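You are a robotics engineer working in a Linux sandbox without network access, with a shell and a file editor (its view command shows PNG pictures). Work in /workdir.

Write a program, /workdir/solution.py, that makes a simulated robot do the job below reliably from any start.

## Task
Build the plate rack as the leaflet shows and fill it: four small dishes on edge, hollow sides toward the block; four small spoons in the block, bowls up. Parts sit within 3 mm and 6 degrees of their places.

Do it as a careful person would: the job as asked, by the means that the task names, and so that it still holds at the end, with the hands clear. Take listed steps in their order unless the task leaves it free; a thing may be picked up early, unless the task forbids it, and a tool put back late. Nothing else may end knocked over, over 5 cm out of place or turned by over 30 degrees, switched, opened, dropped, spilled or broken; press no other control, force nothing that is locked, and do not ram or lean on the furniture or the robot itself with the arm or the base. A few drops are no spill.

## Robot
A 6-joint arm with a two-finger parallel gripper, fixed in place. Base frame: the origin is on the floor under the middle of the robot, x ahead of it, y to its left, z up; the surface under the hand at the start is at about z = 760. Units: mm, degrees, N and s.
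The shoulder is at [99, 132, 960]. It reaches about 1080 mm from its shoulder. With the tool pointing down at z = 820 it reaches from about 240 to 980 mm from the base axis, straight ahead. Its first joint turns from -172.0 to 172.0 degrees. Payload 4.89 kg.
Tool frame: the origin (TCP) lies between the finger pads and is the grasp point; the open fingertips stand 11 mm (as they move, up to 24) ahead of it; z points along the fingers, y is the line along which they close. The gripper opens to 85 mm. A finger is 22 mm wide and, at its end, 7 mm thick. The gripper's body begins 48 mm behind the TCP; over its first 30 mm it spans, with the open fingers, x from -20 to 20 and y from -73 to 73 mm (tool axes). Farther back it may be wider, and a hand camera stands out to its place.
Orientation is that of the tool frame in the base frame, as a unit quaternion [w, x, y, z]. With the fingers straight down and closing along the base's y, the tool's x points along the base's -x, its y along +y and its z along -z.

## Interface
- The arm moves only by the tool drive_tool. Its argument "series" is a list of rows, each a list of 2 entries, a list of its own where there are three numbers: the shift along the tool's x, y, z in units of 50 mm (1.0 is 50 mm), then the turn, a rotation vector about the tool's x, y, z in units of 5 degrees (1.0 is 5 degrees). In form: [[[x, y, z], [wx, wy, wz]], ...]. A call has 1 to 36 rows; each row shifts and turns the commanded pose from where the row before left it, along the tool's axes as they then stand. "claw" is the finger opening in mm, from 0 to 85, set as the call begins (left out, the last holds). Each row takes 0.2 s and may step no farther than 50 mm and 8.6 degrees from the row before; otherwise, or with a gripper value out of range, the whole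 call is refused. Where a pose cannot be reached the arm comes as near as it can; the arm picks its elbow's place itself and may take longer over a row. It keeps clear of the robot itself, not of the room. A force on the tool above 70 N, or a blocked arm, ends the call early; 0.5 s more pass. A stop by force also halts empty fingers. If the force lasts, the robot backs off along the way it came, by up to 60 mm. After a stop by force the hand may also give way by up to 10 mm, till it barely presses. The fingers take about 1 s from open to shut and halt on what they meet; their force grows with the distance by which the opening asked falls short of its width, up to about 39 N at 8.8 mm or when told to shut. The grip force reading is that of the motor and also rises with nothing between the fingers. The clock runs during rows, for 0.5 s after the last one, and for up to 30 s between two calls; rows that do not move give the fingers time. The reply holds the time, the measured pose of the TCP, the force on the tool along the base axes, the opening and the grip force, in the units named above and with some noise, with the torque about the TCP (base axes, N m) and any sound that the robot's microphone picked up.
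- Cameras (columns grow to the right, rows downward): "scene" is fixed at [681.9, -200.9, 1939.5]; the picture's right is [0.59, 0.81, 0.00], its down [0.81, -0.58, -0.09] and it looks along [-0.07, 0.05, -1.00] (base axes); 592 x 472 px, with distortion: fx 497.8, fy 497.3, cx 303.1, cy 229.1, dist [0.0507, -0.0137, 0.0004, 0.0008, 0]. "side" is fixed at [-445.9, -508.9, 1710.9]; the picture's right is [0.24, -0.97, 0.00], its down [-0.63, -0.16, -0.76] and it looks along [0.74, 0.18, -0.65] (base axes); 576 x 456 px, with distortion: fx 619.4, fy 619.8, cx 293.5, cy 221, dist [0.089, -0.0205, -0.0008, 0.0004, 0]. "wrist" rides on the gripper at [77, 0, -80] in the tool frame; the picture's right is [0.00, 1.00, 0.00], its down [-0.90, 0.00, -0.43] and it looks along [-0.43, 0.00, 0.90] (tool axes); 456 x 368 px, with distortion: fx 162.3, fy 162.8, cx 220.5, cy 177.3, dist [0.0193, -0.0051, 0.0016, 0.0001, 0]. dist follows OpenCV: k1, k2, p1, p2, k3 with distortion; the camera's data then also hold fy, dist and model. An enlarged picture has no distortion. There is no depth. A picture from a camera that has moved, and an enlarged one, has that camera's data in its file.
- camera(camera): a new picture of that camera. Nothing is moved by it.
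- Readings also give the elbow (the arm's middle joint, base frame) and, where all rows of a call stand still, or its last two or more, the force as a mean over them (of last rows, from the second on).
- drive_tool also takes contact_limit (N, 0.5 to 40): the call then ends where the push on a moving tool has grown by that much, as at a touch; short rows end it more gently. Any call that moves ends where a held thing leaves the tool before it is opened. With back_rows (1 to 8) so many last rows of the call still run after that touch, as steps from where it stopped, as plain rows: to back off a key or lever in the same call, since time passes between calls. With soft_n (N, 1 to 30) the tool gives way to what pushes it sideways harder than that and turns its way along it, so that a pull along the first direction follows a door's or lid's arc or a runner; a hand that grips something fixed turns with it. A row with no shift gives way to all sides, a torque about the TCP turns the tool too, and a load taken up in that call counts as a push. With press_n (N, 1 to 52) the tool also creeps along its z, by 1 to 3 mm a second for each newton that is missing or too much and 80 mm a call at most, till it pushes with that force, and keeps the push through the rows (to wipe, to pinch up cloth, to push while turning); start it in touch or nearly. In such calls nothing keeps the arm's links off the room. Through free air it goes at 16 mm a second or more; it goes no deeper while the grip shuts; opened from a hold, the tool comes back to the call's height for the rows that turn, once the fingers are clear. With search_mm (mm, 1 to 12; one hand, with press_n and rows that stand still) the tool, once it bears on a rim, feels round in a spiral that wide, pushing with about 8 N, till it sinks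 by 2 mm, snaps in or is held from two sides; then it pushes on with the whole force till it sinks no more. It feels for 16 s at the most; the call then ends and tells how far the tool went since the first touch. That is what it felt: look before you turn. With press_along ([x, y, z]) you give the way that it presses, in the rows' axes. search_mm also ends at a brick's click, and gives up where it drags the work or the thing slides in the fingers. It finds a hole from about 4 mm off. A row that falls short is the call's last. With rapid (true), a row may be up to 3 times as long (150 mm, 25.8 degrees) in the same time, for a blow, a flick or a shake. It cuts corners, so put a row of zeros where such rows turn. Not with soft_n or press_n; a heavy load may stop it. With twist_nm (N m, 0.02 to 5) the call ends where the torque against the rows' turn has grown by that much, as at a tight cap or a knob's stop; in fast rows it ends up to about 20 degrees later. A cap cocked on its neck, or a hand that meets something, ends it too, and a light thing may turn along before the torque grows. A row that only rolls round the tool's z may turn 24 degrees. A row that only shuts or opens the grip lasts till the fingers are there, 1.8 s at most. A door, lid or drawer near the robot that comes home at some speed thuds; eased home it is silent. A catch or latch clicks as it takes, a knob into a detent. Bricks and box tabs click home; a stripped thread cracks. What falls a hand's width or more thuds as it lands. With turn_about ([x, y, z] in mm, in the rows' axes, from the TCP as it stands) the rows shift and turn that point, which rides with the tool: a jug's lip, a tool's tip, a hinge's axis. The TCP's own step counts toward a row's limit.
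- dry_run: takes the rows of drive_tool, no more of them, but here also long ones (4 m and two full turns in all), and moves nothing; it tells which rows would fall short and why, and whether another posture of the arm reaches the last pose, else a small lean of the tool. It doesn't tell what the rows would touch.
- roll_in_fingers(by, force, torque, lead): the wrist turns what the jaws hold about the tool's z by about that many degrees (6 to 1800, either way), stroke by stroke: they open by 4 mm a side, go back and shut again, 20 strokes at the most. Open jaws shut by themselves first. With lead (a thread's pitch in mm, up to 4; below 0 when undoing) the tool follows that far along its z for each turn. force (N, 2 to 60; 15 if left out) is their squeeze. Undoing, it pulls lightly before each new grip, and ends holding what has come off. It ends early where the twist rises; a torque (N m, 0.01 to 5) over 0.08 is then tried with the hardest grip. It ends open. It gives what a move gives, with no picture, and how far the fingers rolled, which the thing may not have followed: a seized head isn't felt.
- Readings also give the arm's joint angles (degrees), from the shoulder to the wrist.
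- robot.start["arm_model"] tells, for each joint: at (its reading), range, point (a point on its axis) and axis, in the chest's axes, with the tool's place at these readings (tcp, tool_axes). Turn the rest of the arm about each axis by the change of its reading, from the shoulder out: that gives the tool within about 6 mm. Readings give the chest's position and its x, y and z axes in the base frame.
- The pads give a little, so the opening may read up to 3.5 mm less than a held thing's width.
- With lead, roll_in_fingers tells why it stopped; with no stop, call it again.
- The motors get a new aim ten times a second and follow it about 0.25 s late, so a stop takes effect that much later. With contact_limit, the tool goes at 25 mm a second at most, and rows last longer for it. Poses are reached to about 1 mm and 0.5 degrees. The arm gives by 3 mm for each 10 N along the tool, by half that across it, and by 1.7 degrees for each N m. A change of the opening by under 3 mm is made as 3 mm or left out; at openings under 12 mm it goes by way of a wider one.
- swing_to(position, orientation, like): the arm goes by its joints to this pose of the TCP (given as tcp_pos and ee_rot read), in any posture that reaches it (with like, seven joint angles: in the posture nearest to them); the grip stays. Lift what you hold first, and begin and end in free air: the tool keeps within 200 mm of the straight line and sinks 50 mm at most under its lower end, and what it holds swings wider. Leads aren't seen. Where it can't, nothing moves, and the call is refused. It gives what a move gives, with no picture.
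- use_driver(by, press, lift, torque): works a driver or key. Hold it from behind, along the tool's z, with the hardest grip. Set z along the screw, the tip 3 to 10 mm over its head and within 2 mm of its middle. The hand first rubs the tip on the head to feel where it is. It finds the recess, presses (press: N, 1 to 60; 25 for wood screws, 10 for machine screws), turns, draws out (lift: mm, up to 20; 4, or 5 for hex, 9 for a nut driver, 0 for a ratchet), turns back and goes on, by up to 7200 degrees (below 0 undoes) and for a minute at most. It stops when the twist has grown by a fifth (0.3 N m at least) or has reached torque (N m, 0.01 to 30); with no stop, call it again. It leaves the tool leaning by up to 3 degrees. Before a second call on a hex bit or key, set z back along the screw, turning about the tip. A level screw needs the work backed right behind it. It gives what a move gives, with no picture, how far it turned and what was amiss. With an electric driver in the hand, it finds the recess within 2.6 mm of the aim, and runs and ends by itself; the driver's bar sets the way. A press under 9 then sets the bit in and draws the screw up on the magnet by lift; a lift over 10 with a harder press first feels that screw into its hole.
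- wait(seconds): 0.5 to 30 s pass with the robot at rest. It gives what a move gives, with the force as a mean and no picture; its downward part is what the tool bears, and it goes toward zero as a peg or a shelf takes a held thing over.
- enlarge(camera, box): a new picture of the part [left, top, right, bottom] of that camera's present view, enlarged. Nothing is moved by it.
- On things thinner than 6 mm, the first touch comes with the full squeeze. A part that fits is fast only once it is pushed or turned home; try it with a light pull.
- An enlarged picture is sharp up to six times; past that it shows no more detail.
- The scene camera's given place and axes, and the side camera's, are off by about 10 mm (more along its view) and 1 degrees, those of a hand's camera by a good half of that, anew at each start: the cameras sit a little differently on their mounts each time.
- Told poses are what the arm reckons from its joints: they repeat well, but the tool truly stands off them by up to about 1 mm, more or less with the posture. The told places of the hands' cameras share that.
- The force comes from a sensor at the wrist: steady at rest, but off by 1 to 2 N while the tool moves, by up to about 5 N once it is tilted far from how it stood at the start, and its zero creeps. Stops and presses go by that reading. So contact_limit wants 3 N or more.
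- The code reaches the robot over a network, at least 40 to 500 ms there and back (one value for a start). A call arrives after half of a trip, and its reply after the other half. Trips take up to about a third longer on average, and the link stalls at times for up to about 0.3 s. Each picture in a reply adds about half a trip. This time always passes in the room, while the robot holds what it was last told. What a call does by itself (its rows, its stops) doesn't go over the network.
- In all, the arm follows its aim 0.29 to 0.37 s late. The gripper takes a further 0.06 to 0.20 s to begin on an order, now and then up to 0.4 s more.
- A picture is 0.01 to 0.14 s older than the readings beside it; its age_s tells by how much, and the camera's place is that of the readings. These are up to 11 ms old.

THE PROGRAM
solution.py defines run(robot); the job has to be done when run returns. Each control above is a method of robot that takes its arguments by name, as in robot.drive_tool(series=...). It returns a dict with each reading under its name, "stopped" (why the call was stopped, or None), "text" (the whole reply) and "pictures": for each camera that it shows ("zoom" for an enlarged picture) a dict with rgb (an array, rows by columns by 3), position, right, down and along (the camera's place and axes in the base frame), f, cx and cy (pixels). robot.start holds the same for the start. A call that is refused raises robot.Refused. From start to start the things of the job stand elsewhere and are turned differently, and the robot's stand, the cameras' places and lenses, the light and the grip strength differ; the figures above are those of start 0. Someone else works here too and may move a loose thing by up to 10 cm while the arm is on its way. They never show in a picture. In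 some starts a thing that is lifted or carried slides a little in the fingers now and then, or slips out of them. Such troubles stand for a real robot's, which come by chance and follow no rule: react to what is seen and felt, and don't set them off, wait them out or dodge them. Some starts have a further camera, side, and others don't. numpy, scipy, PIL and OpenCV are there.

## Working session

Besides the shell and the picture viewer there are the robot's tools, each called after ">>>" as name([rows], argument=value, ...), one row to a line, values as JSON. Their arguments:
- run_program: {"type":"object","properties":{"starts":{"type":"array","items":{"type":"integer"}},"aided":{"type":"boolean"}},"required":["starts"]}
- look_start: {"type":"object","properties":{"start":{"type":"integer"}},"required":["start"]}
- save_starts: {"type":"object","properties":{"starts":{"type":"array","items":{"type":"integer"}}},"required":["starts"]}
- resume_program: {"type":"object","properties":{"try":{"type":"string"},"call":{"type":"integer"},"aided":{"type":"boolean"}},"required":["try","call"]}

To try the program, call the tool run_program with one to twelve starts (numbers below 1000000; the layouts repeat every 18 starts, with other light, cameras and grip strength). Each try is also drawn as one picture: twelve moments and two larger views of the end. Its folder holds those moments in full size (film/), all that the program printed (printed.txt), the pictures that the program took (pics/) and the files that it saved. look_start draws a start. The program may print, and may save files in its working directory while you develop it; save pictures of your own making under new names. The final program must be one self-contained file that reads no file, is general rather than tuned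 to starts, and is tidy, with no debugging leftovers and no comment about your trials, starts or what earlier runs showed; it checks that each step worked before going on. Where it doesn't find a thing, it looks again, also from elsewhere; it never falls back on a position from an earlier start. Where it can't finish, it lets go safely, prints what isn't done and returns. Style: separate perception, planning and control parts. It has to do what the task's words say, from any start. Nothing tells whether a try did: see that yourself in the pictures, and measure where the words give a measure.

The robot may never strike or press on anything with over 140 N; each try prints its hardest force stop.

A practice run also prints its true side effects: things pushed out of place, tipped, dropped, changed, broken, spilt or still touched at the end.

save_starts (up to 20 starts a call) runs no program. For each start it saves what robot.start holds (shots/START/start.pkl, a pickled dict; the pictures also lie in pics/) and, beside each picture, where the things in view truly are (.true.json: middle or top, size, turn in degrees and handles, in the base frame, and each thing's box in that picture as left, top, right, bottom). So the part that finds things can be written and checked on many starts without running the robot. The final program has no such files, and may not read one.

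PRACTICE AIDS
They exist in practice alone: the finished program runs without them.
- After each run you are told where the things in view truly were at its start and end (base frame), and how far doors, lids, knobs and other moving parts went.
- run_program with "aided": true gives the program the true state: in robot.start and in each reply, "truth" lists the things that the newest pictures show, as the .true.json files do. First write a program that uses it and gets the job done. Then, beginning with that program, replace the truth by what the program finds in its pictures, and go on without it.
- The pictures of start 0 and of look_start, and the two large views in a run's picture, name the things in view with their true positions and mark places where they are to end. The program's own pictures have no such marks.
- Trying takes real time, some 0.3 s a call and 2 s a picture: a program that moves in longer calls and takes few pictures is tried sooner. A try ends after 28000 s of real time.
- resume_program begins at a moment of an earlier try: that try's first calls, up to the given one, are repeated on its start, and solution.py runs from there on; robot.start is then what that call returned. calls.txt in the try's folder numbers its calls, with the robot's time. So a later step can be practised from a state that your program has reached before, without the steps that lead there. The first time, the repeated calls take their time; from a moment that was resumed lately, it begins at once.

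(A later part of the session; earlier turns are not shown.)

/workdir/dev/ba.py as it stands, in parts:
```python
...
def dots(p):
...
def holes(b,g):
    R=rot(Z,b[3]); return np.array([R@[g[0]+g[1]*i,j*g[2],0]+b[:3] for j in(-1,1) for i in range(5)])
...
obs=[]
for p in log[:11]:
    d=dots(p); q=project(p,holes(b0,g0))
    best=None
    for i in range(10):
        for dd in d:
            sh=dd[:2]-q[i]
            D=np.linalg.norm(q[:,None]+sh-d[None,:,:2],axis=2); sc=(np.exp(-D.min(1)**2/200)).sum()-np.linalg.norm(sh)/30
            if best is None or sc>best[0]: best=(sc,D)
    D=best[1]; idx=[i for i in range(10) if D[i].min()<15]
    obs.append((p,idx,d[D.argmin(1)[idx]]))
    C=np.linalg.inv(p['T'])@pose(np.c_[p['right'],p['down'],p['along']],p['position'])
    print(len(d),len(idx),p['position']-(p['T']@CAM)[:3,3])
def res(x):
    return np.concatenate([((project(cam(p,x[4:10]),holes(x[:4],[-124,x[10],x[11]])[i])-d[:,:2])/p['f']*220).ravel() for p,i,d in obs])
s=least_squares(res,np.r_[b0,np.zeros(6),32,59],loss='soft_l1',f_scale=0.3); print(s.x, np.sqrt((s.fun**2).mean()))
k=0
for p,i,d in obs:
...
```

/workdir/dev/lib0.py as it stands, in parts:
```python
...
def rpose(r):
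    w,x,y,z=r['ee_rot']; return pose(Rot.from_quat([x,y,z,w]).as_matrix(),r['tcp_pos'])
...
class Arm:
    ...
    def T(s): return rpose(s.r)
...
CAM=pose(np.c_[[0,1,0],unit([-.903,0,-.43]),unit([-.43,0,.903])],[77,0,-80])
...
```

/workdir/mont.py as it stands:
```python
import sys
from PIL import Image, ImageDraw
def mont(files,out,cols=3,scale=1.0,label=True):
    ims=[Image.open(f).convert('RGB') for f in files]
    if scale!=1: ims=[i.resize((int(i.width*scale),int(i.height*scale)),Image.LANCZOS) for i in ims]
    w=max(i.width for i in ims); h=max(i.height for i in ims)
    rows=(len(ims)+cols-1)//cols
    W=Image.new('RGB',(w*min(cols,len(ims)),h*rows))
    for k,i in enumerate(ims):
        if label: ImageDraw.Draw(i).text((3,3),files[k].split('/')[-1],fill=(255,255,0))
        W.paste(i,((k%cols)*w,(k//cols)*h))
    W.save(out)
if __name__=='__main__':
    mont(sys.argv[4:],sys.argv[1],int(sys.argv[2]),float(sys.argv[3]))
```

View /workdir/pics/a.png

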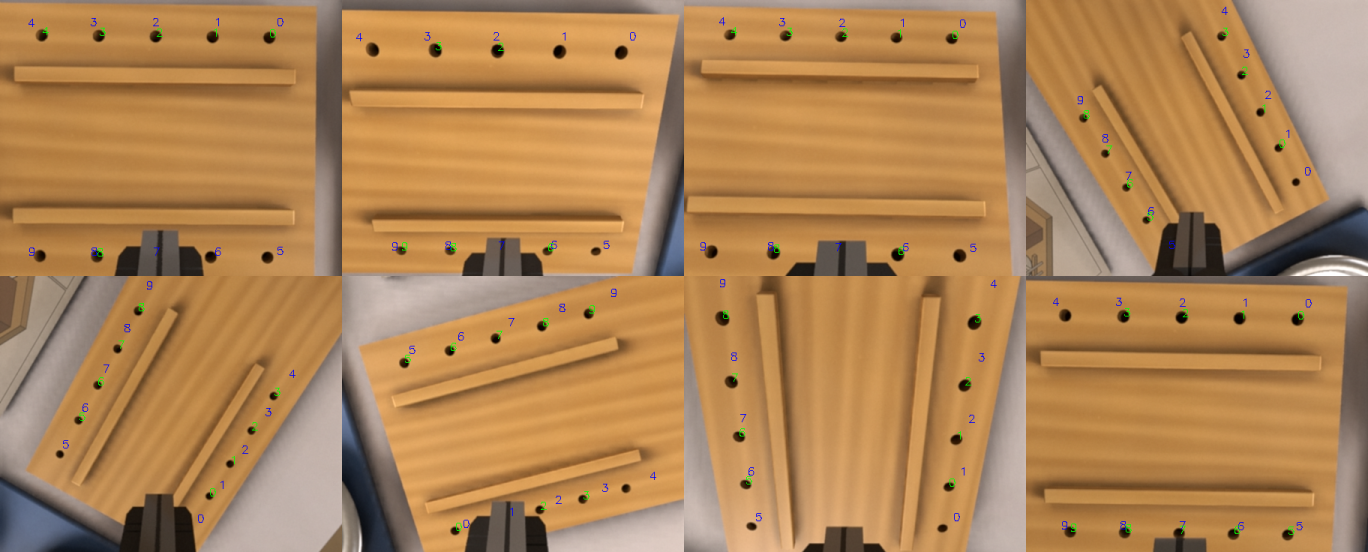

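```bash
cd /workdir; python3 - <<'E'
s=open('dev/ba.py').read()
a=s.index("    d=dots(p); q=project"); b=s.index("    obs.append")
s=s[:a]+'''    d=dots(p)
    ray=np.outer((d[:,0]-p['cx'])/p['f'],p['right'])+np.outer((d[:,1]-p['cy'])/p['f'],p['down'])+p['along']
    X=p['position']+ray*((780-p['position'][2])/ray[:,2:]); zc=X[:,0]+1j*X[:,1]
    M=holes(b0,g0); m=M[:,0]+1j*M[:,1]; best=None
    for i in range(10):
      for j in range(i):
        for k in range(len(d)):
          for l in range(len(d)):
            if k==l: continue
            w=(zc[k]-zc[l])/(m[i]-m[j])
            if abs(w-1)>0.15: continue
            q=zc[k]+w*(m-m[i]); D=np.abs(q[:,None]-zc[None]); sc=np.exp(-D.min(1)**2/18).sum()-abs(q.mean()-m.mean())/100
            if best is None or sc>best[0]: best=(sc,D)
    D=best[1]; idx=[i for i in range(10) if D[i].min()<5]
'''+s[b:]
open('dev/ba.py','w').write(s)
E
python3 dev/ba.py
```

```text
16 9 [-1.26  0.1   0.1 ]
12 9 [-0.96 -0.11  0.11]
15 9 [-0.93  0.22 -0.02]
14 9 [-1.13  0.51 -0.  ]
22 9 [-1.33  0.44 -0.14]
21 9 [-1.47 -0.03  0.06]
19 10 [-0.91  0.19  0.37]
13 10 [-1.02 -0.24  0.38]
14 9 [-0.93  0.04  0.02]
16 9 [-1.   -0.12  0.23]
18 10 [-1.26  0.37 -0.09]
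[ 606.19 -214.4   779.49 -131.24    2.75   -1.22   -4.74    0.52    0.37   -0.37   30.06   58.16] 0.12332427249570575
[ 0.17 -0.03] [0.05 0.1 ] dia 6.317315472977131
[-0.12 -0.03] [0.04 0.04] dia 6.251211178447695
[0.19 0.05] [0.07 0.06] dia 6.298200382000978
[0.08 0.01] [0.03 0.06] dia 6.232502104505299
[-0.15 -0.04] [0.04 0.04] dia 6.269171268023147
[-0.14  0.02] [0.07 0.01] dia 6.27425303452041
[-0.01 -0.17] [0.03 0.06] dia 6.257224270959004
[-0.06 -0.07] [0.02 0.05] dia 6.329713880479373
[ 0.01 -0.07] [0.06 0.04] dia 6.2649917808238005
[-0.01  0.08] [0.06 0.03] dia 6.27927938046472
[0.05 0.28] [0.09 0.06] dia 6.1790869075652335
[ 606.66 -214.74  779.68 -131.35    3.23   -1.05   -4.12    0.53    0.29   -0.36   29.94   57.97] 0.17843520141463537
[ 607.24 -214.83  779.35 -131.02    3.17   -1.35   -4.27    0.48    0.32   -0.59   29.99   58.07] 0.15385916275347003
```

```bash
cd /workdir; cat > dev/t1.py <<'E'
exec(open('dev/lib0.py').read())
for s in range(18):
    d=pickle.load(open(f'shots/{s}/start.pkl','rb')); p=d['pictures']['wrist']; T=rpose(d)
    R=np.c_[p['right'],p['down'],p['along']]
    m=d['arm_model']; Ra=np.array(m['tool_axes']).T
    P=np.array(m['point']); 
    print(s,p['position']-(T@CAM)[:3,3],np.array(m['tcp'])+[0,0,960]-T[:3,3],(Ra.T@R)[:,2]*100,p['f'],p['rgb'].shape[:2],d['pictures']['scene']['f'],np.linalg.norm(P[3]-P[2]).round(1),np.linalg.norm(P[4]-P[3]).round(1),np.linalg.norm(P[6]-m['tcp']).round(1))
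E
python3 dev/t1.py; python3 mont.py pics/a.png 6 0.6 shots/{1,3,4,5,6,8,9,10,12,13,16,17}/pics/000_wrist.png
```

```text
0 [-0.96 -0.2   0.25] [ 0.  -0.2  0.1] [-43.22   0.13  90.18] 162.3 (368, 456) 497.8 444.7 392.0 142.0
1 [-0.2  -1.71  0.4 ] [ 0.1 -0.1  0.3] [-43.02   0.04  90.28] 162.3 (368, 456) 487.5 444.7 392.0 142.0
2 [ 0.6 -0.9  0.2] [-0.1  0.   0. ] [-43.08   0.03  90.25] 162.3 (368, 456) 404.5 444.7 392.0 142.0
3 [0.6 1.6 0.3] [0. 0. 0.] [-43.16  -0.04  90.21] 162.3 (368, 456) 513.1 444.8 392.0 142.1
4 [0.6 1.3 0.3] [ 0.  -0.1  0.1] [-43.05  -0.15  90.26] 162.3 (368, 456) 485.3 444.7 392.1 142.0
5 [ 0.44 -1.39  0.35] [0.1 0.1 0.1] [-43.03  -0.02  90.27] 162.3 (368, 456) 369.4 444.7 391.9 142.0
6 [0.3  0.84 0.1 ] [0.  0.2 0. ] [-43.05   0.06  90.25] 162.3 (368, 456) 516.5 444.7 392.0 142.0
7 [-1.   0.2  0.2] [0.1 0.1 0.1] [-43.1    0.08  90.24] 162.3 (368, 456) 474.4 444.7 392.0 142.0
8 [1.14 0.04 0.15] [-0.1  0.3  0. ] [-43.04   0.02  90.26] 162.3 (368, 456) 642.6 444.7 392.0 142.1
9 [-0.4 -0.8  0.2] [-0.2  0.1  0.1] [-42.98  -0.05  90.28] 162.3 (368, 456) 529.0 444.8 392.0 142.0
10 [0.  1.7 0.1] [ 0.   0.1 -0.1] [-43.02  -0.15  90.28] 162.3 (368, 456) 476.9 444.7 392.0 142.1
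11 [ 1.3   1.05 -0.1 ] [ 0.   0.  -0.1] [-43.17   0.02  90.21] 162.3 (368, 456) 399.7 444.8 392.0 142.1
12 [1.46 0.2  0.05] [ 0.1  0.1 -0.1] [-42.97   0.01  90.3 ] 162.3 (368, 456) 524.1 444.8 392.1 142.1
13 [-1.1  -0.45  0.1 ] [ 0.2  0.1 -0.1] [-43.14   0.2   90.21] 162.3 (368, 456) 522.7 444.7 392.1 142.0
14 [ 0.4 -1.6  0.2] [0.  0.1 0. ] [-43.16   0.08  90.2 ] 162.3 (368, 456) 523.1 444.8 391.9 142.0
15 [1.8 0.2 0.2] [ 0.  -0.2  0. ] [-42.97   0.    90.31] 162.3 (368, 456) 533.9 444.8 392.0 142.0
16 [ 0.9 -1.3  0.3] [ 0.1 -0.1  0.1] [-43.01  -0.22  90.28] 162.3 (368, 456) 365.7 444.7 392.0 142.1
17 [0.1 1.5 0.2] [ 0.   0.  -0.1] [-43.04  -0.06  90.27] 162.3 (368, 456) 527.0 444.7 392.0 142.0
```

View /workdir/pics/a.png

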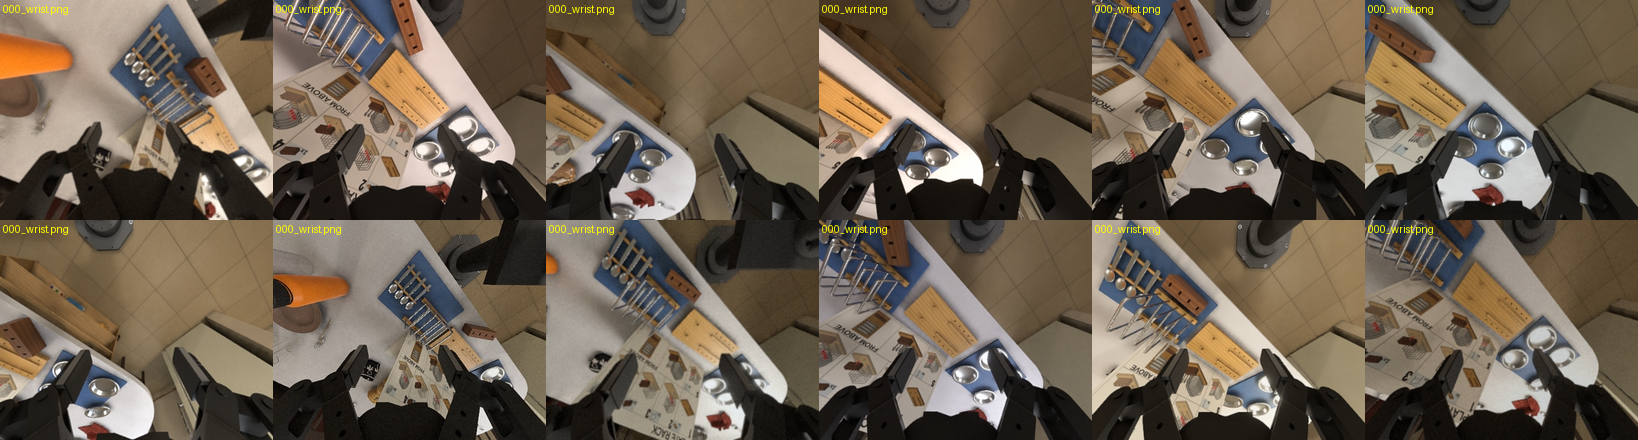

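```bash
mkdir -p /workdir/src && cd /workdir && cat > src/00_geometry.py <<'E'
"""Builds the plate rack of the leaflet and fills it with four dishes and four spoons.

Lengths are in mm, angles in degrees, forces in N.  A pose is a 4 x 4 matrix; without
further words it is given in the robot's base frame.
"""
import itertools

import cv2
import numpy as np
from scipy import ndimage
from scipy.optimize import least_squares
from scipy.spatial.transform import Rotation

# ----------------------------------------------------------------------------------------
# Geometry
# ----------------------------------------------------------------------------------------

EX, EY, UP = np.eye(3)


def unit(vector):
    vector = np.asarray(vector, float)
    return vector / np.linalg.norm(vector, axis=-1, keepdims=True)


def pose(rotation=np.eye(3), place=(0, 0, 0)):
    result = np.eye(4)
    result[:3, :3] = rotation
    result[:3, 3] = place
    return result


def rotation(vector):
    """The matrix of a rotation vector in degrees."""
    return cv2.Rodrigues(np.radians(np.asarray(vector, float)))[0]


def rotation_vector(matrix):
    return Rotation.from_matrix(matrix[:3, :3]).as_rotvec(degrees=True)


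def shift(*vector):
    return pose(place=np.ravel(vector))


def turn(axis, degrees):
    return pose(rotation(unit(axis) * degrees))


def nudge(six):
    """The pose of three shifts and a rotation vector."""
    return pose(rotation(six[3:]), six[:3])


def inverse(a):
    return pose(a[:3, :3].T, -a[:3, :3].T @ a[:3, 3])


def apply(a, points):
    return np.asarray(points, float) @ a[:3, :3].T + a[:3, 3]


def frame(place, z, x):
    """A pose whose z axis is z and whose x axis is as near to x as can be."""
    z = unit(z)
    x = unit(np.asarray(x, float) - z * np.dot(x, z))
    return pose(np.c_[x, np.cross(z, x), z], place)


def heading(degrees):
    return np.array([np.cos(np.radians(degrees)), np.sin(np.radians(degrees)), 0.0])


def bearing(vector):
    return np.degrees(np.arctan2(vector[1], vector[0]))


def level(vector):
    return unit([vector[0], vector[1], 0.0])


def angle_between(a, b):
    return np.degrees(np.arccos(np.clip(np.dot(unit(a), unit(b)), -1, 1)))


def apart(a, b):
    """The distance and the angle between two poses."""
    return np.linalg.norm(a[:3, 3] - b[:3, 3]), np.linalg.norm(rotation_vector(inverse(a) @ b))


def blend(a, b, share):
    spin = rotation_vector(inverse(a) @ b)
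    return pose(a[:3, :3] @ rotation(spin * share), a[:3, 3] + share * (b[:3, 3] - a[:3, 3]))


def corners(*ranges):
    return np.array(list(itertools.product(*ranges)), float)


E
cat > dev/lib1.py <<'E'
import pickle
np.set_printoptions(precision=2,suppress=True,linewidth=160)
HAND_CAMERA = pose(np.c_[EY, unit([-0.9026, 0, -0.4305]), unit([-0.4305, 0, 0.9026])], [77, 0, -80])
HOLES = np.array([[x, y, 0.0] for y in (-58, 58) for x in range(-125, 0, 30)])
U=unit([-1,-1,0]); V=unit([1,-1,0])
class View:
    def __init__(self, picture, eye, tool=None):
        self.rgb = np.asarray(picture['rgb'])[..., :3]
        self.eye = eye; self.tool = tool
        self.focal = np.array([picture['f'], picture.get('fy', picture['f'])])
        self.centre = np.array([picture['cx'], picture['cy']])
        self.dist = np.asarray(picture.get('dist', np.zeros(5)), float)
    def project(self, points):
        local = apply(inverse(self.eye), points)
        flat = local[..., :2] / np.maximum(local[..., 2:], 1.0)
        if self.dist.any():
            k1, k2, p1, p2, k3 = self.dist
            x, y = flat[..., 0], flat[..., 1]
            r2 = np.minimum(x * x + y * y, 4.0)
            gain = 1 + r2 * (k1 + r2 * (k2 + r2 * k3))
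            flat = np.stack([x * gain + 2 * p1 * x * y + p2 * (r2 + 2 * x * x), y * gain + p1 * (r2 + 2 * y * y) + 2 * p2 * x * y], -1)
        return self.centre + self.focal * flat
    def rays(self, pixels):
        flat = (np.atleast_2d(pixels) - self.centre) / self.focal
        if self.dist.any(): flat = cv2.undistortPoints(flat[:, None], np.eye(3), self.dist)[:, 0]
        return np.c_[flat, np.ones(len(flat))] @ self.eye[:3, :3].T
    def on_plane(self, pixels, plane):
        rays = self.rays(pixels); n=plane[:3,2]
        return self.eye[:3,3]+rays*(np.dot(plane[:3,3]-self.eye[:3,3],n)/(rays@n))[:,None]
def reading_pose(r):
    w,x,y,z=r['ee_rot']; return pose(Rotation.from_quat([x,y,z,w]).as_matrix(),r['tcp_pos'])
def told(p):
    R=np.c_[p['right'],p['down'],p['along']]; u,_,vt=np.linalg.svd(R); return pose(u@vt,p['position'])
class Arm:
    def __init__(s,robot):
        s.robot=robot; s.r=robot.start; s.aim=s.T; s.log=[]; s.mount=HAND_CAMERA.copy(); s.offs=[]; s.base_pic=robot.start['pictures'].get('wrist') or robot.camera(camera='wrist')['pictures']['wrist']
        s.scene={k:v for k,v in robot.start['pictures'].items()}
    @property
    def T(s): return reading_pose(s.r)
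    def say(s,t=''):
        r=s.r; print('t%.0f'%r['clock'],t,np.array(r['tcp_pos']),'F',r.get('mean force',r['wrist_force']),'M',r['moment'],'w',r['width'],r['grip_force'],r['stopped'] or '',r.get('sound',''))
    def follow(s,poses,rest=0,**kw):
        rows=[]; a=s.aim
        for b in poses:
            d=inverse(a)@b; rows.append([(d[:3,3]/50).tolist(),(rotation_vector(d)/5).tolist()]); a=b
        rows+=[[[0,0,0],[0,0,0]]]*rest
        while rows:
            s.r=s.robot.drive_tool(series=rows[:36],**kw); rows=rows[36:]
            if s.r['stopped']: s.aim=s.T; return False
        s.aim=a
        if any(k in kw for k in('press_n','soft_n')): s.aim=s.T
        return True
    def go(s,T,step=40,tr=7,rest=0,**kw):
        d,an=apart(s.aim,T); n=int(max(1,np.ceil(d/step),np.ceil(an/tr)))
        ok=s.follow([blend(s.aim,T,(i+1)/n) for i in range(n)],rest,**kw)
        if ok and (d>30 or an>10) and 'contact_limit' not in kw: s.aim=blend(s.aim,s.T,0.4)
        return ok
    def fine(s,T,pts=((0,0,0),),tol=0.4,n=5):
        for k in range(n):
            e=np.linalg.norm(apply(T,pts)-apply(s.T,pts),axis=1).max()
            if e<tol: break
            s.aim=blend(s.aim,s.T,0.5); s.go(T)
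        print('  fine',k,round(e,2))
    def hold(s,n=1,**kw): s.follow([],n,**kw)
    def grip(s,w): s.hold(1,claw=w); s.hold(2)
    def view(s,p):
        eye=told(p); s.offs.append(eye[:3,3]-(s.T@HAND_CAMERA)[:3,3])
        tool=shift(-np.mean(s.offs[-12:],0))@eye@inverse(HAND_CAMERA)
        v=View(p,tool@s.mount,tool); v.width=s.r['width']; s.log.append(v.__dict__); return v
    def pic(s,pts=None,m=3):
        if pts is None: return s.view(s.robot.camera(camera='wrist')['pictures']['wrist'])
        v=View(s.base_pic,s.T@s.mount); q=v.project(pts); h,w=v.rgb.shape[:2]
        box=[max(0,q[:,0].min()-m),max(0,q[:,1].min()-m),min(w,q[:,0].max()+m),min(h,q[:,1].max()+m)]
        return s.view(s.robot.enlarge(camera='wrist',box=[float(b) for b in box])['pictures']['zoom'])
    def fixed(s,cam,pts,m=8):
        if cam not in s.scene: s.scene[cam]=s.robot.camera(camera=cam)['pictures'][cam]
        p=s.scene[cam]; v=View(p,told(p)); q=v.project(pts); h,w=v.rgb.shape[:2]
        box=[max(0,q[:,0].min()-m),max(0,q[:,1].min()-m),min(w,q[:,0].max()+m),min(h,q[:,1].max()+m)]
        p=s.robot.enlarge(camera=cam,box=[float(b) for b in box])['pictures']['zoom']
        v=View(p,told(p),s.T); v.cam=cam; s.log.append(v.__dict__); return v
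    def lookpose(s,target,dist,along,top):
        along=unit(along); down=-unit(np.asarray(top,float)-along*np.dot(top,along))
        return pose(np.c_[np.cross(down,along),down,along],np.asarray(target)-along*dist)@inverse(s.mount)
    def save(s): pickle.dump((s.log,s.mount),open('log.pkl','wb'))
def dots(v):
    im=v.rgb.astype(np.float32); g=im[...,0]
    k=cv2.getStructuringElement(cv2.MORPH_RECT,(31,31))
    bg=cv2.morphologyEx(cv2.GaussianBlur(g,(0,0),1),cv2.MORPH_CLOSE,k)
    bgb=cv2.morphologyEx(cv2.GaussianBlur(im[...,2],(0,0),1),cv2.MORPH_CLOSE,k)
    ratio=g/np.maximum(bg,1); m=(ratio<0.6)&(bg>1.4*bgb)
    lab,n=ndimage.label(m); out=[]
    for i,sl in enumerate(ndimage.find_objects(lab)):
        a=(lab[sl]==i+1).sum()
        if a<15 or a>600 or a<0.5*lab[sl].size: continue
        w=np.clip((0.85-ratio)/0.35,0,1)*ndimage.binary_dilation(lab==i+1,iterations=2)
        ys,xs=np.nonzero(w); ww=w[ys,xs]; out.append([np.average(xs,weights=ww),np.average(ys,weights=ww)])
    return np.array(out)
def match(v,B,model=HOLES,d=None):
    d=dots(v) if d is None else d
    X=apply(inverse(B),v.on_plane(d,B)); zc=X[:,0]+1j*X[:,1]; m=model[:,0]+1j*model[:,1]; best=None
    for i,j in itertools.combinations(range(len(m)),2):
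        for k,l in itertools.permutations(range(len(d)),2):
            w=(zc[k]-zc[l])/(m[i]-m[j])
            if abs(w-1)>0.2: continue
            q=zc[k]+w*(m-m[i]); D=np.abs(q[:,None]-zc[None]); sc=np.exp(-D.min(1)**2/18).sum()-abs(q.mean()-m.mean())/100
            if best is None or sc>best[0]: best=(sc,D)
    D=best[1]; idx=[i for i in range(len(m)) if D[i].min()<4]
    return model[idx],d[D.argmin(1)[idx]]
def fit_flat(v,B,M,d):
    f=lambda x:B@nudge([x[0],x[1],0,0,0,x[2]])
    s=least_squares(lambda x:(v.project(apply(f(x),M))-d).ravel(),np.zeros(3),loss='soft_l1'); return f(s.x),np.sqrt((s.fun**2).mean())
def calibrate(a,B):
    obs=[]
    for yaw,tilt,d in [(0,25,220),(80,30,220),(160,10,230),(-90,30,220),(0,0,220)]:
        x=rotation(UP*yaw)@(-B[:3,1]); along=-UP*np.cos(np.radians(tilt))-x*np.sin(np.radians(tilt))
        if yaw==-90: a.go(a.lookpose(apply(B,[-65,0,0]),260,-UP,rotation(UP*30)@(-B[:3,1])))
        a.go(a.lookpose(apply(B,[-65,0,0])-x*22,d,along,x),rest=1,claw=0)
        v=a.pic(apply(B,corners([-140,10],[-72,72],[0]))); obs.append((v,)+match(v,B))
    def res(x):
        out=[]
        for v,M,d in obs:
            v.eye=v.tool@HAND_CAMERA@nudge(x[:6]); out.append(((v.project(apply(B@nudge([x[6],x[7],x[8],0,0,x[9]]),M))-d)/v.focal*220).ravel())
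        return np.concatenate(out)
    s=least_squares(res,np.zeros(10),loss='soft_l1',f_scale=.3); x=s.x
    a.mount=HAND_CAMERA@nudge(x[:6]); print('calib',x,np.sqrt((s.fun**2).mean()),[len(o[1]) for o in obs])
    return B@nudge([x[6],x[7],x[8],0,0,x[9]])
def things(robot,name): return [t for t in robot.start['truth'] if t['name']==name]
E
cat > dev/e3.py <<'E'
def run(robot):
    a=Arm(robot)
    B=frame([606,-216,780.],UP,heading(-131))
    try:
        a.go(frame(B[:3,3]+[0,0,250]-V*60,-UP,-V),claw=0)
        B=calibrate(a,B); print(B)
        a.pic(apply(a.T,corners([-12,12],[-10,10],[-15,26])))
        D=np.array([464,-384,895.])
        a.go(frame(B[:3,3]+[0,0,220],-UP,-V),claw=22)
        a.go(frame(D+[0,0,70]-U*40,-UP,-V),rest=1); a.pic(corners([-60,60],[-60,60],[-120,10])+D)
        a.go(frame(D+[0,0,70]+U*120,-UP,-V),rest=1); a.pic(corners([-60,60],[-60,60],[-120,10])+D+U*64)
        a.go(frame(D+[0,0,90]+U*60,-UP,-U),rest=1); a.pic(corners([-60,60],[-60,60],[-120,10])+D+U*40)
        a.go(frame(D+[0,0,45],-UP,-V),rest=1); a.pic(corners([-40,40],[-40,40],[-120,10])+D)
    finally: a.save()
E
cat src/00_geometry.py dev/lib1.py dev/e3.py > solution.py
```

```text
(no output)
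```

>>> run_program(starts=[0])

```text
start 0: the program ran to its end; ended at 43 s after 22 calls; force stops 0; side effects: none; picture: runs/007_start0/film.png
truly, at the start (base frame, mm): plate rack base middle [606.0, -216.0, 776.0], turned -131.0 degrees; wire divider middle [464.0, -384.0, 833.0], turned -135.0 degrees; wire divider middle [442.0, -407.0, 833.0], turned -135.0 degrees; wire divider middle [419.0, -429.0, 833.0], turned -135.0 degrees; wire divider middle [396.0, -452.0, 833.0], turned -135.0 degrees; wire divider middle [374.0, -475.0, 833.0], turned -135.0 degrees; small steel dish middle [868.0, 112.0, 777.0], turned 47.0 degrees; small steel dish middle [755.0, -10.0, 777.0], turned 47.0 degrees; small steel dish middle [1042.0, 26.0, 777.0], turned 57.0 degrees; small steel dish middle [877.0, -122.0, 777.0], turned 47.0 degrees; spoon block middle [386.0, -321.0, 798.0], turned -48.0 degrees; small steel spoon middle [318.0, -464.0, 778.0], turned -135.0 degrees; small steel spoon middle [296.0, -487.0, 778.0], turned -135.0 degrees; small steel spoon middle [273.0, -509.0, 778.0], turned -135.0 degrees; small steel spoon middle [250.0, -532.0, 778.0], turned -135.0 degrees; large blue board middle [873.0, -5.0, 764.0], turned -133.0 degrees
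truly, at the end (base frame, mm): plate rack base middle [606.0, -216.0, 776.0], turned -131.0 degrees; wire divider middle [464.0, -384.0, 833.0], turned -135.0 degrees; wire divider middle [442.0, -407.0, 833.0], turned -135.0 degrees; wire divider middle [419.0, -429.0, 833.0], turned -135.0 degrees; wire divider middle [396.0, -452.0, 833.0], turned -135.0 degrees; wire divider middle [374.0, -475.0, 833.0], turned -135.0 degrees; small steel dish middle [868.0, 112.0, 777.0], turned 47.0 degrees; small steel dish middle [755.0, -10.0, 777.0], turned 47.0 degrees; small steel dish middle [1042.0, 26.0, 777.0], turned 57.0 degrees; small steel dish middle [877.0, -122.0, 777.0], turned 47.0 degrees; spoon block middle [386.0, -321.0, 798.0], turned -48.0 degrees; small steel spoon middle [318.0, -464.0, 778.0], turned -135.0 degrees; small steel spoon middle [296.0, -487.0, 778.0], turned -135.0 degrees; small steel spoon middle [273.0, -509.0, 778.0], turned -135.0 degrees; small steel spoon middle [250.0, -532.0, 778.0], turned -135.0 degrees; small blue board middle [350.0, -442.0, 771.0], turned -135.0 degrees
calib [ 2.03 -1.6  -3.61  0.48  0.6  -0.97 -0.79  0.89 -1.14  0.4 ] 0.14393642653055658 [10, 10, 9, 10, 9]
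[[  -0.65    0.76    0.    607.19]
 [  -0.76   -0.65    0.   -215.98]
 [   0.      0.      1.    778.86]
 [   0.      0.      0.      1.  ]]
```

```bash
cd /workdir; python3 mont.py pics/a.png 3 1 $(ls runs/007_start0/pics/*.png | tail -5)
```

```text
(no output)
```

View /workdir/pics/a.png

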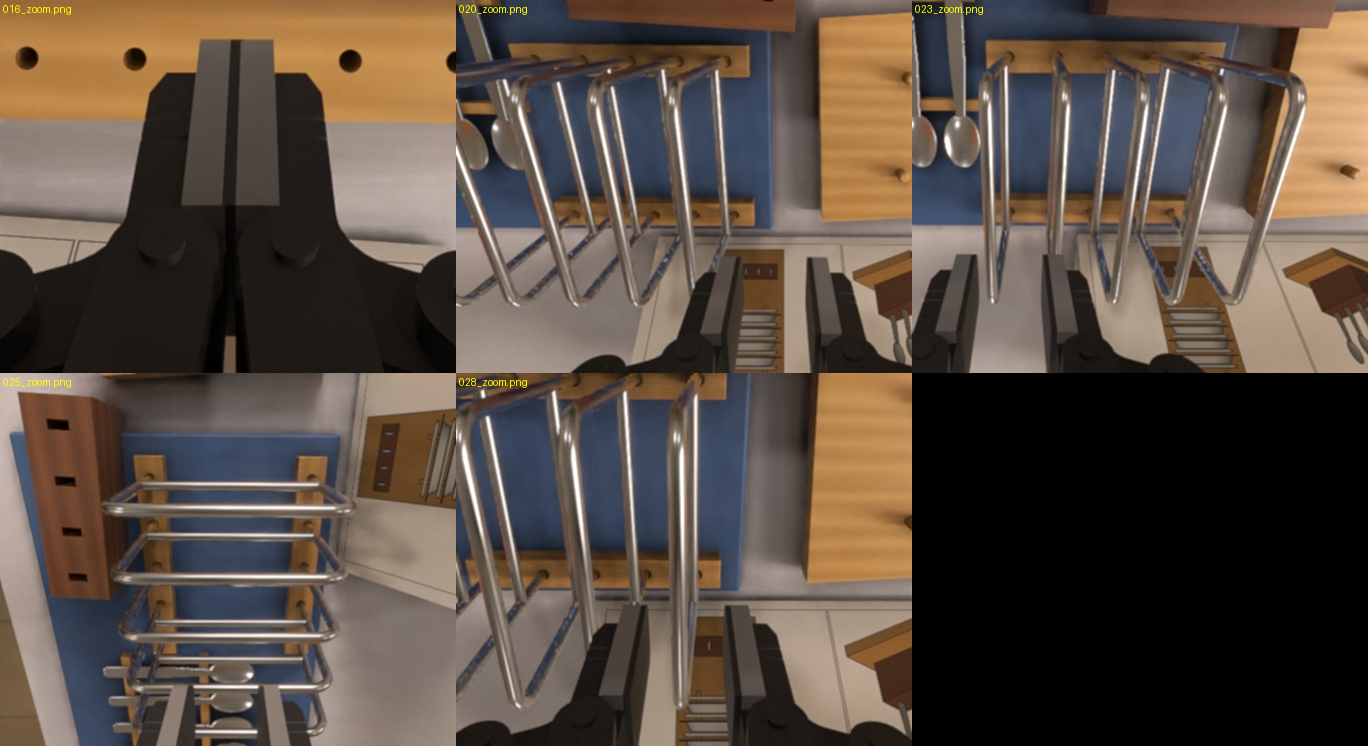

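```bash
cd /workdir && cat > dev/fit.py <<'E'
from functools import cached_property
def gradients(view):
    if 'grad' not in view.__dict__:
        light=np.sqrt(cv2.GaussianBlur(view.rgb.astype(np.float32),(0,0),0.8)+4)
        grey=light.mean(2,keepdims=True)
        mix=(grey+2.0*(light-grey))/np.sqrt(3)
        view.grad=[cv2.Sobel(mix.astype(np.float32),cv2.CV_32F,dx,1-dx,ksize=3)/8 for dx in (1,0)]
    return view.grad
def sample(image,px):
    px=px.astype(np.float32)
    return cv2.remap(image,px[...,0],px[...,1],cv2.INTER_LINEAR,borderMode=cv2.BORDER_CONSTANT)
def polyline(points,step=5,radius=0.,closed=False,trim=1.0):
    pts=np.asarray(points,float); out=[]
    for a,b in zip(pts,np.roll(pts,-1,0) if closed else pts[1:]):
        L=np.linalg.norm(b-a); t=(b-a)/L; n=max(1,int(round((L-2*trim)/step)))
        for s in trim+(np.arange(n)+.5)/n*(L-2*trim): out.append(np.r_[a+t*s,t,radius])
    return np.array(out)
def arc(centre,r,ax1,ax2,a0=0,a1=360,n=12,radius=0.,r2=None):
    r2=r if r2 is None else r2
    a=np.radians(a0+(np.arange(n)+.5)/n*(a1-a0))[:,None]
    return np.c_[centre+r*np.cos(a)*ax1+r2*np.sin(a)*ax2,unit(-r*np.sin(a)*ax1+r2*np.cos(a)*ax2),np.full(n,radius)]
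def behind_hand(view,P):
    if view.tool is None or 'cam' in view.__dict__: return np.zeros(len(P),bool)
    p=apply(inverse(view.tool),P); c=apply(inverse(view.tool),view.eye[:3,3]); w=view.width/2
    tip=-32.9+np.sqrt(57.5**2-(w-5.6)**2)
    hid=np.zeros(len(P),bool)
    for x in (13,6,0,-6,-12):
        s=(x-c[0])/np.minimum(p[:,0]-c[0],-1e-6); q=c+s[:,None]*(p-c); back=tip-q[:,2]; y=np.abs(q[:,1])-w
        thick=np.interp(back,[0,6,8,36,42,50],[9.5,9.5,16,18,40,70])
        hid|=(s<1)&(back>-2)&(y<thick)&((y>-1.5)|(back>36))
    return hid
def edge_peaks(view,rows,T,reach,keep=4):
    P=apply(T,rows[:,:3]); t=rows[:,3:6]@T[:3,:3].T
    px=view.project(P); h,w=view.rgb.shape[:2]
    sight=unit(P-view.eye[:3,3]); side=np.cross(t,sight); sin=np.linalg.norm(side,axis=1); side/=sin[:,None]+1e-9
    ok=(px>2).all(1)&(px<[w-3,h-3]).all(1)&(sin>0.12)&(sight@view.eye[:3,2]>0.3)
    ok&=~behind_hand(view,P+side*rows[:,6:7])&~behind_hand(view,P-side*rows[:,6:7])
    P,t,px,side,rad=P[ok],t[ok],px[ok],side[ok],rows[ok,6]
    if not ok.any(): return ok,P,side,np.zeros((0,keep)),np.zeros((0,keep))
    along=unit(view.project(P+0.1*t)-px); normal=along[:,::-1]*[1,-1]
    scale=((view.project(P+0.1*side)-px)*normal).sum(1)/0.1
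    step=0.7/np.abs(scale).max(); s=np.arange(-np.ceil(reach/step)-1,np.ceil(reach/step)+2)*step
    gx,gy=gradients(view)
    def strength(off):
        q=px[:,None]+(scale[:,None]*(s+off[:,None]))[...,None]*normal[:,None]
        ax=sum(sample(gx,q+k*along[:,None]) for k in(-2,0,2))/3; ay=sum(sample(gy,q+k*along[:,None]) for k in(-2,0,2))/3
        n=np.linalg.norm(ax*normal[:,None,:1]+ay*normal[:,None,1:],axis=2); a=np.linalg.norm(ax*along[:,None,:1]+ay*along[:,None,1:],axis=2)
        e=np.maximum(n-a,0)**2
        return e/(e+0.15**2)*0.9+0.1*np.minimum(np.sqrt(e),1)
    R=np.sqrt(strength(rad)*strength(-rad)) if rad.any() else strength(rad)
    a,b,c=R[:,:-2],R[:,1:-1],R[:,2:]
    peak=np.where((b>a)&(b>=c),b,0); idx=np.argsort(-peak*(1-0.2*np.abs(s[1:-1])/reach),axis=1)[:,:keep]
    take=lambda m:np.take_along_axis(m,idx,1)
    off=s[1:-1][idx]+step*np.clip(0.5*(take(a)-take(c))/np.minimum(take(a)-2*take(b)+take(c),-1e-9),-.5,.5)
    return ok,P,side,off,take(peak)
def fit(views,outline,T0,spread,reach=(8,3,1.5),basis=None,tol=0.5):
    spread=np.asarray(spread,float); free=spread>0; basis=(np.eye(6) if basis is None else np.asarray(basis,float))[free]*spread[free,None]
    x=np.zeros(len(basis)); rng=np.random.default_rng(0); n=len(x)
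    for k,rc in enumerate(reach):
        T=T0@nudge(x@basis); Js=[];Os=[];Ws=[]
        for v in views:
            rows=outline(v,T) if callable(outline) else outline
            ok,P,side,off,w=edge_peaks(v,rows,T,rc,keep=5)
            dist=np.linalg.norm(P-v.eye[:3,3],axis=1)
            J=np.stack([((apply(T0@nudge((x+1e-3*e)@basis),rows[ok,:3])-P)*side).sum(1)/1e-3 for e in np.eye(n)],1)
            Js.append(J);Os.append(off+(J@x)[:,None]);Ws.append(w)
        J,O,W=map(np.concatenate,(Js,Os,Ws))
        if len(J)<8 or W.sum()<1: return T,0.,len(J)
        def merit(X,sig):
            d=(X@J.T)[:,:,None]-O; return (W*np.exp(-d*d/(2*sig*sig)))
        sig=max(tol,rc/10)
        X=x[None]
        if k<len(reach)-1:
            pick=rng.choice(O.size,(600,n),p=(W/W.sum()).ravel()); A=J[pick//O.shape[1]]; b=O.ravel()[pick]
            X=np.r_[X,np.linalg.solve(A.transpose(0,2,1)@A+np.eye(n)*sig**2,(A*b[...,None]).sum(1)[...,None])[...,0]]
            X=X[np.argsort(-(merit(X,2*sig).max(2).sum(1)-(X*X).sum(1)))[:24]]
        for s in (2*sig,1.5*sig,sig,sig,sig,sig):
            M=merit(X,s); best=M.argmax(2); w=M.max(2); o=O[np.arange(len(O)),best]
            X=np.linalg.solve((J.T*w[:,None])@J+np.eye(n)*s*s*2,((w*o)@J)[...,None])[...,0]
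        m=merit(X,sig).max(2).sum(1); i=np.argmax(m-(X*X).sum(1)); x=X[i]
    return T0@nudge(x@basis),m[i]/len(J),len(J)
def load(path):
    log,mount=pickle.load(open(path,'rb')); out=[]
    for d in log:
        v=View.__new__(View); v.__dict__.update(d); out.append(v)
    return out,mount
def draw(v,items,scale=1):
    im=cv2.resize(v.rgb,None,fx=scale,fy=scale,interpolation=cv2.INTER_CUBIC)
    for rows,T in items:
        rows=rows(v,T) if callable(rows) else rows
        P=apply(T,rows[:,:3]); side=unit(np.cross(rows[:,3:6]@T[:3,:3].T,P-v.eye[:3,3]))
        for sg in (1,-1):
            Q=P+sg*side*rows[:,6:7]; hid=behind_hand(v,Q)
            for q,h in zip(v.project(Q),hid):
                if np.abs(q).max()<5000: cv2.circle(im,tuple(np.int32(np.round(((q+.5)*scale-.5)*16))),16,(255,0,0) if h else (0,255,0),-1,cv2.LINE_AA,4)
    return im
def show(ims,path='pics/a.png',cols=3):
    h=max(i.shape[0] for i in ims); w=max(i.shape[1] for i in ims); rows=-(-len(ims)//cols); W=np.zeros((rows*h,min(cols,len(ims))*w,3),np.uint8)
    for k,i in enumerate(ims): W[k//cols*h:k//cols*h+i.shape[0],k%cols*w:k%cols*w+i.shape[1]]=i
    cv2.imwrite(path,W[...,::-1])
def divider(span=58,cross=87,r=10,L=127,rad=3):
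    return np.r_[polyline([[-span+r,0,0],[span-r,0,0]],5,rad),polyline([[-span+3,0,-cross],[span-3,0,-cross]],6,rad),
      polyline([[span,0,-r],[span,0,-L+2]],6,rad),polyline([[-span,0,-r],[-span,0,-L+2]],6,rad),
      arc(np.array([span-r,0,-r]),r,EX,UP,0,90,3,rad),arc(np.array([-span+r,0,-r]),r,EX,UP,90,180,3,rad)]
E
cat > dev/t2.py <<'E'
for f in ('src/00_geometry.py','dev/lib1.py','dev/fit.py'): exec(open(f).read())
import time
log,mount=load('runs/007_start0/log.pkl'); vs=log[-4:]
T0=frame(np.array([464,-384,895.])+U*3,UP,V)
for cross in (80,85,90,95):
    t=time.time(); T,q,n=fit(vs,divider(cross=cross,L=113),T0,[3,4,2,3,1,1]); print(cross,T[:3,3],rotation_vector(inverse(T0)@T),q,n,time.time()-t)
for key,vals in dict(cross=[86,87,88,89,90,91,92],span=[57,57.5,58,58.5,59],r=[6,8,10,12,14],rad=[2.6,2.8,3,3.2]).items():
    print(key,[(x,round(fit(vs,divider(**{'cross':89,'L':113,key:x}),T,[3,4,2,3,1,1],reach=(2,1),tol=.3)[1],3)) for x in vals])
T,q,n=fit(vs,divider(cross=89,L=113),T0,[3,4,2,3,1,1])
show([draw(v,[(divider(cross=89),T)],1.5) for v in vs],cols=2)
E
python3 dev/t2.py
```

```text
80 [ 462.09 -386.01  893.21] [ 3.34 -0.22  0.77] 0.5397770373037065 274 0.1524333953857422
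85 [ 461.06 -385.04  892.99] [2.55 0.38 0.9 ] 0.5237008274241053 273 0.08223843574523926
90 [ 460.94 -384.93  892.92] [2.38 0.32 0.81] 0.5091480032573393 273 0.07404685020446777
95 [ 460.87 -384.85  892.89] [2.2  0.24 0.76] 0.5333464581531991 272 0.07674312591552734
cross [(86, np.float64(0.424)), (87, np.float64(0.41)), (88, np.float64(0.411)), (89, np.float64(0.416)), (90, np.float64(0.425)), (91, np.float64(0.426)), (92, np.float64(0.435))]
span [(57, np.float64(0.395)), (57.5, np.float64(0.416)), (58, np.float64(0.416)), (58.5, np.float64(0.406)), (59, np.float64(0.403))]
r [(6, np.float64(0.396)), (8, np.float64(0.41)), (10, np.float64(0.416)), (12, np.float64(0.419)), (14, np.float64(0.412))]
rad [(2.6, np.float64(0.452)), (2.8, np.float64(0.45)), (3, np.float64(0.416)), (3.2, np.float64(0.392))]
```

View /workdir/pics/a.png

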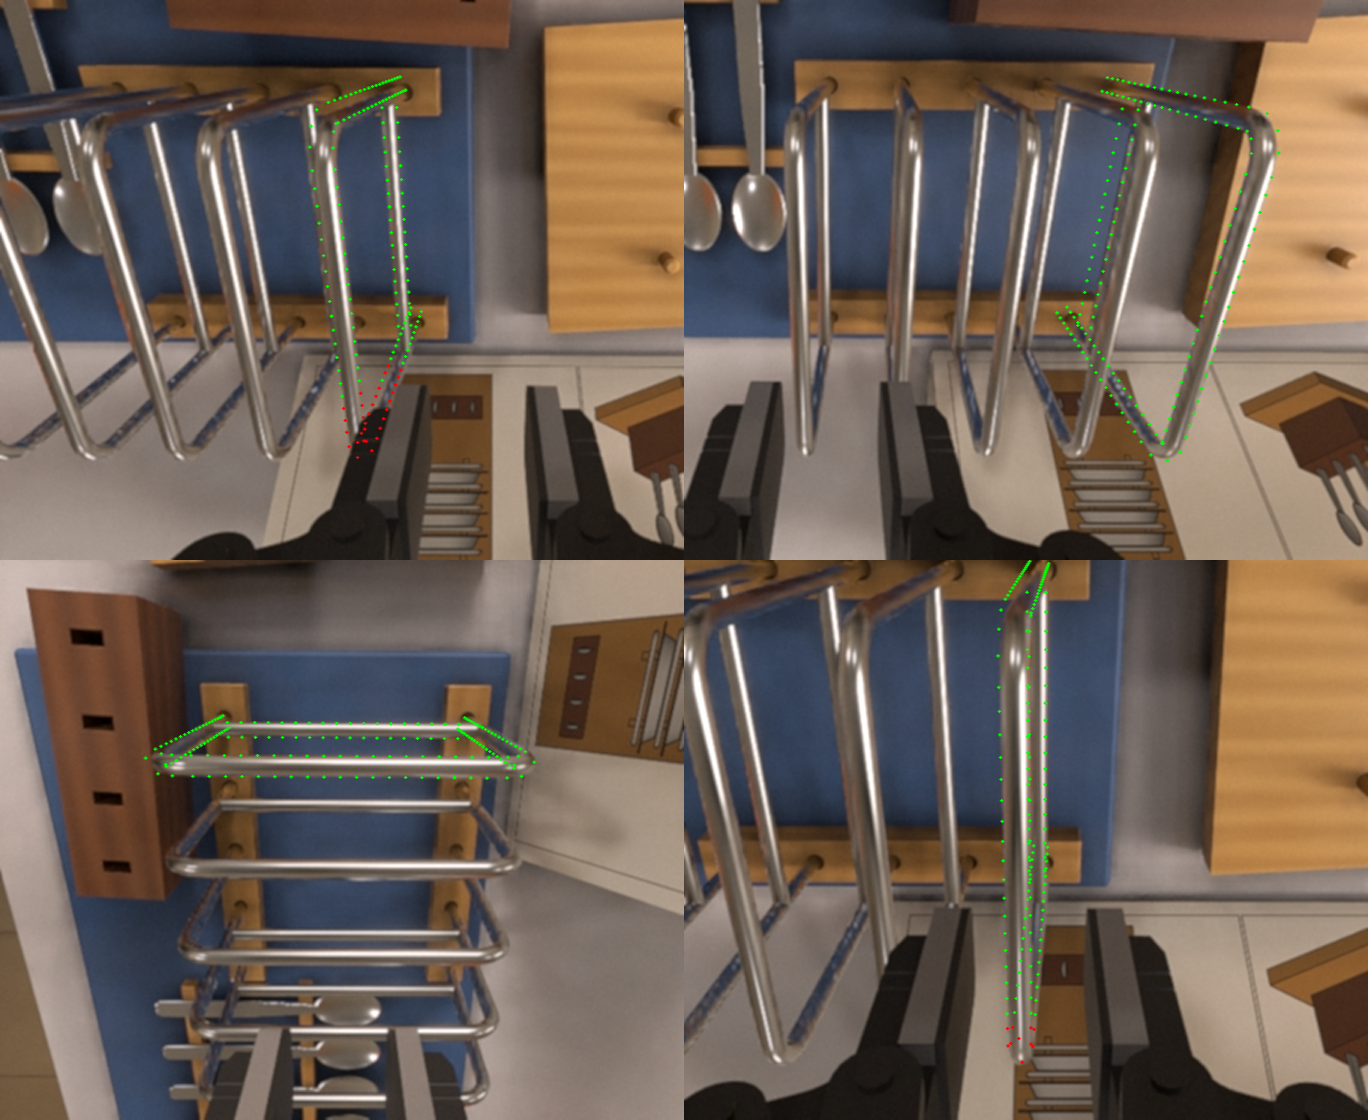

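```bash
cd /workdir && cat > dev/t2.py <<'E'
for f in ('src/00_geometry.py','dev/lib1.py','dev/fit.py'): exec(open(f).read())
log,mount=load('runs/007_start0/log.pkl'); vs=log[-4:]
T0=frame(np.array([464,-384,895.])+U*3,UP,V)
for cross in range(68,84,2):
    T,q,n=fit(vs,divider(cross=cross,L=113,rad=2.75),T0,[3,4,2,3,1,1]); print(cross,T[:3,3],rotation_vector(inverse(T0)@T),q)
v=log[5]
PAD=lambda w,t=7.5,tip=24.2,L=37.5:np.concatenate([polyline([[11,s*w,tip],[11,s*(w+t),tip],[11,s*(w+t),tip-L],[11,s*w,tip-L]],1.5,closed=True) for s in(1,-1)])
x=np.load('dev/he0.npy')[4:10]
for name,m in (('new',mount),('old',HAND_CAMERA@nudge(x))):
    v.eye=m; px=np.array([[200,40],[273,40],[279,205],[182,205],[229,40],[241,40],[236,205],[223,205]])
    print(name,v.on_plane(px,frame([11,0,0],EX,EY))[:,1:].T)
E
python3 dev/t2.py
cat > dev/e4.py <<'E'
def run(robot):
    a=Arm(robot)
    t=things(robot,'plate rack base')[0]
    B=frame(t['centre'][:2]+[780.],UP,heading(t['yaw']))
    try:
        a.go(frame(B[:3,3]+[0,0,250]-V*60,-UP,-V),claw=0)
        B=calibrate(a,B); print(B)
        for yaw,tilt,d in [(-60,35,200),(0,40,200),(60,35,260),(120,20,260),(0,-15,260),(0,10,320)]:
            x=rotation(UP*yaw)@(-B[:3,1]); along=-UP*np.cos(np.radians(tilt))-x*np.sin(np.radians(tilt))
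            a.go(a.lookpose(apply(B,[-65,0,0])-x*22,d,along,x),rest=1,claw=0)
            v=a.pic(apply(B,corners([-140,10],[-72,72],[0])))
        a.go(frame(B[:3,3]+[0,0,130]-V*20,-UP,-V),rest=1)
        a.pic(apply(B,corners([-150,150],[-75,75],[0])))
        a.pic(apply(B,corners([60,130],[-45,45],[0])))
        for w in (0,12,40,85):
            a.grip(w); a.say()
            a.pic(apply(a.T,corners([-12,12],[-10-w/2,10+w/2],[-25,26])))
        a.go(frame(B[:3,3]+[0,0,230],-UP,-V),claw=20)
    finally: a.save()
E
cat src/00_geometry.py dev/lib1.py dev/e4.py > solution.py
```

```text
68 [ 461.76 -385.83  893.1 ] [4.47 0.47 0.75] 0.4994516229914688
70 [ 461.59 -385.63  892.67] [3.87 0.59 0.79] 0.5178504219711279
72 [ 461.65 -385.71  892.84] [4.3  0.46 0.72] 0.5399105966470161
74 [ 461.27 -385.33  892.85] [3.98 0.34 0.83] 0.5260503929703437
76 [ 461.39 -385.54  893.21] [3.88 0.56 0.85] 0.5316943783226001
78 [ 461.77 -385.73  892.98] [ 3.4  -0.32  0.84] 0.5645924574445002
80 [ 462.05 -386.    892.89] [ 3.08 -0.17  0.77] 0.5572484634920508
82 [ 460.87 -385.1   893.38] [3.09 0.23 0.69] 0.5528732681088169
new [[ -5.46   5.65   5.76  -5.34  -1.06   0.77   0.83  -0.66]
 [ 20.48  20.79 -12.88 -13.07  20.6   20.65 -12.96 -12.99]]
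old [[ -5.48   5.67   5.75  -5.38  -1.06   0.78   0.81  -0.68]
 [ 19.84  19.95 -13.84 -13.9   19.89  19.9  -13.86 -13.87]]
```

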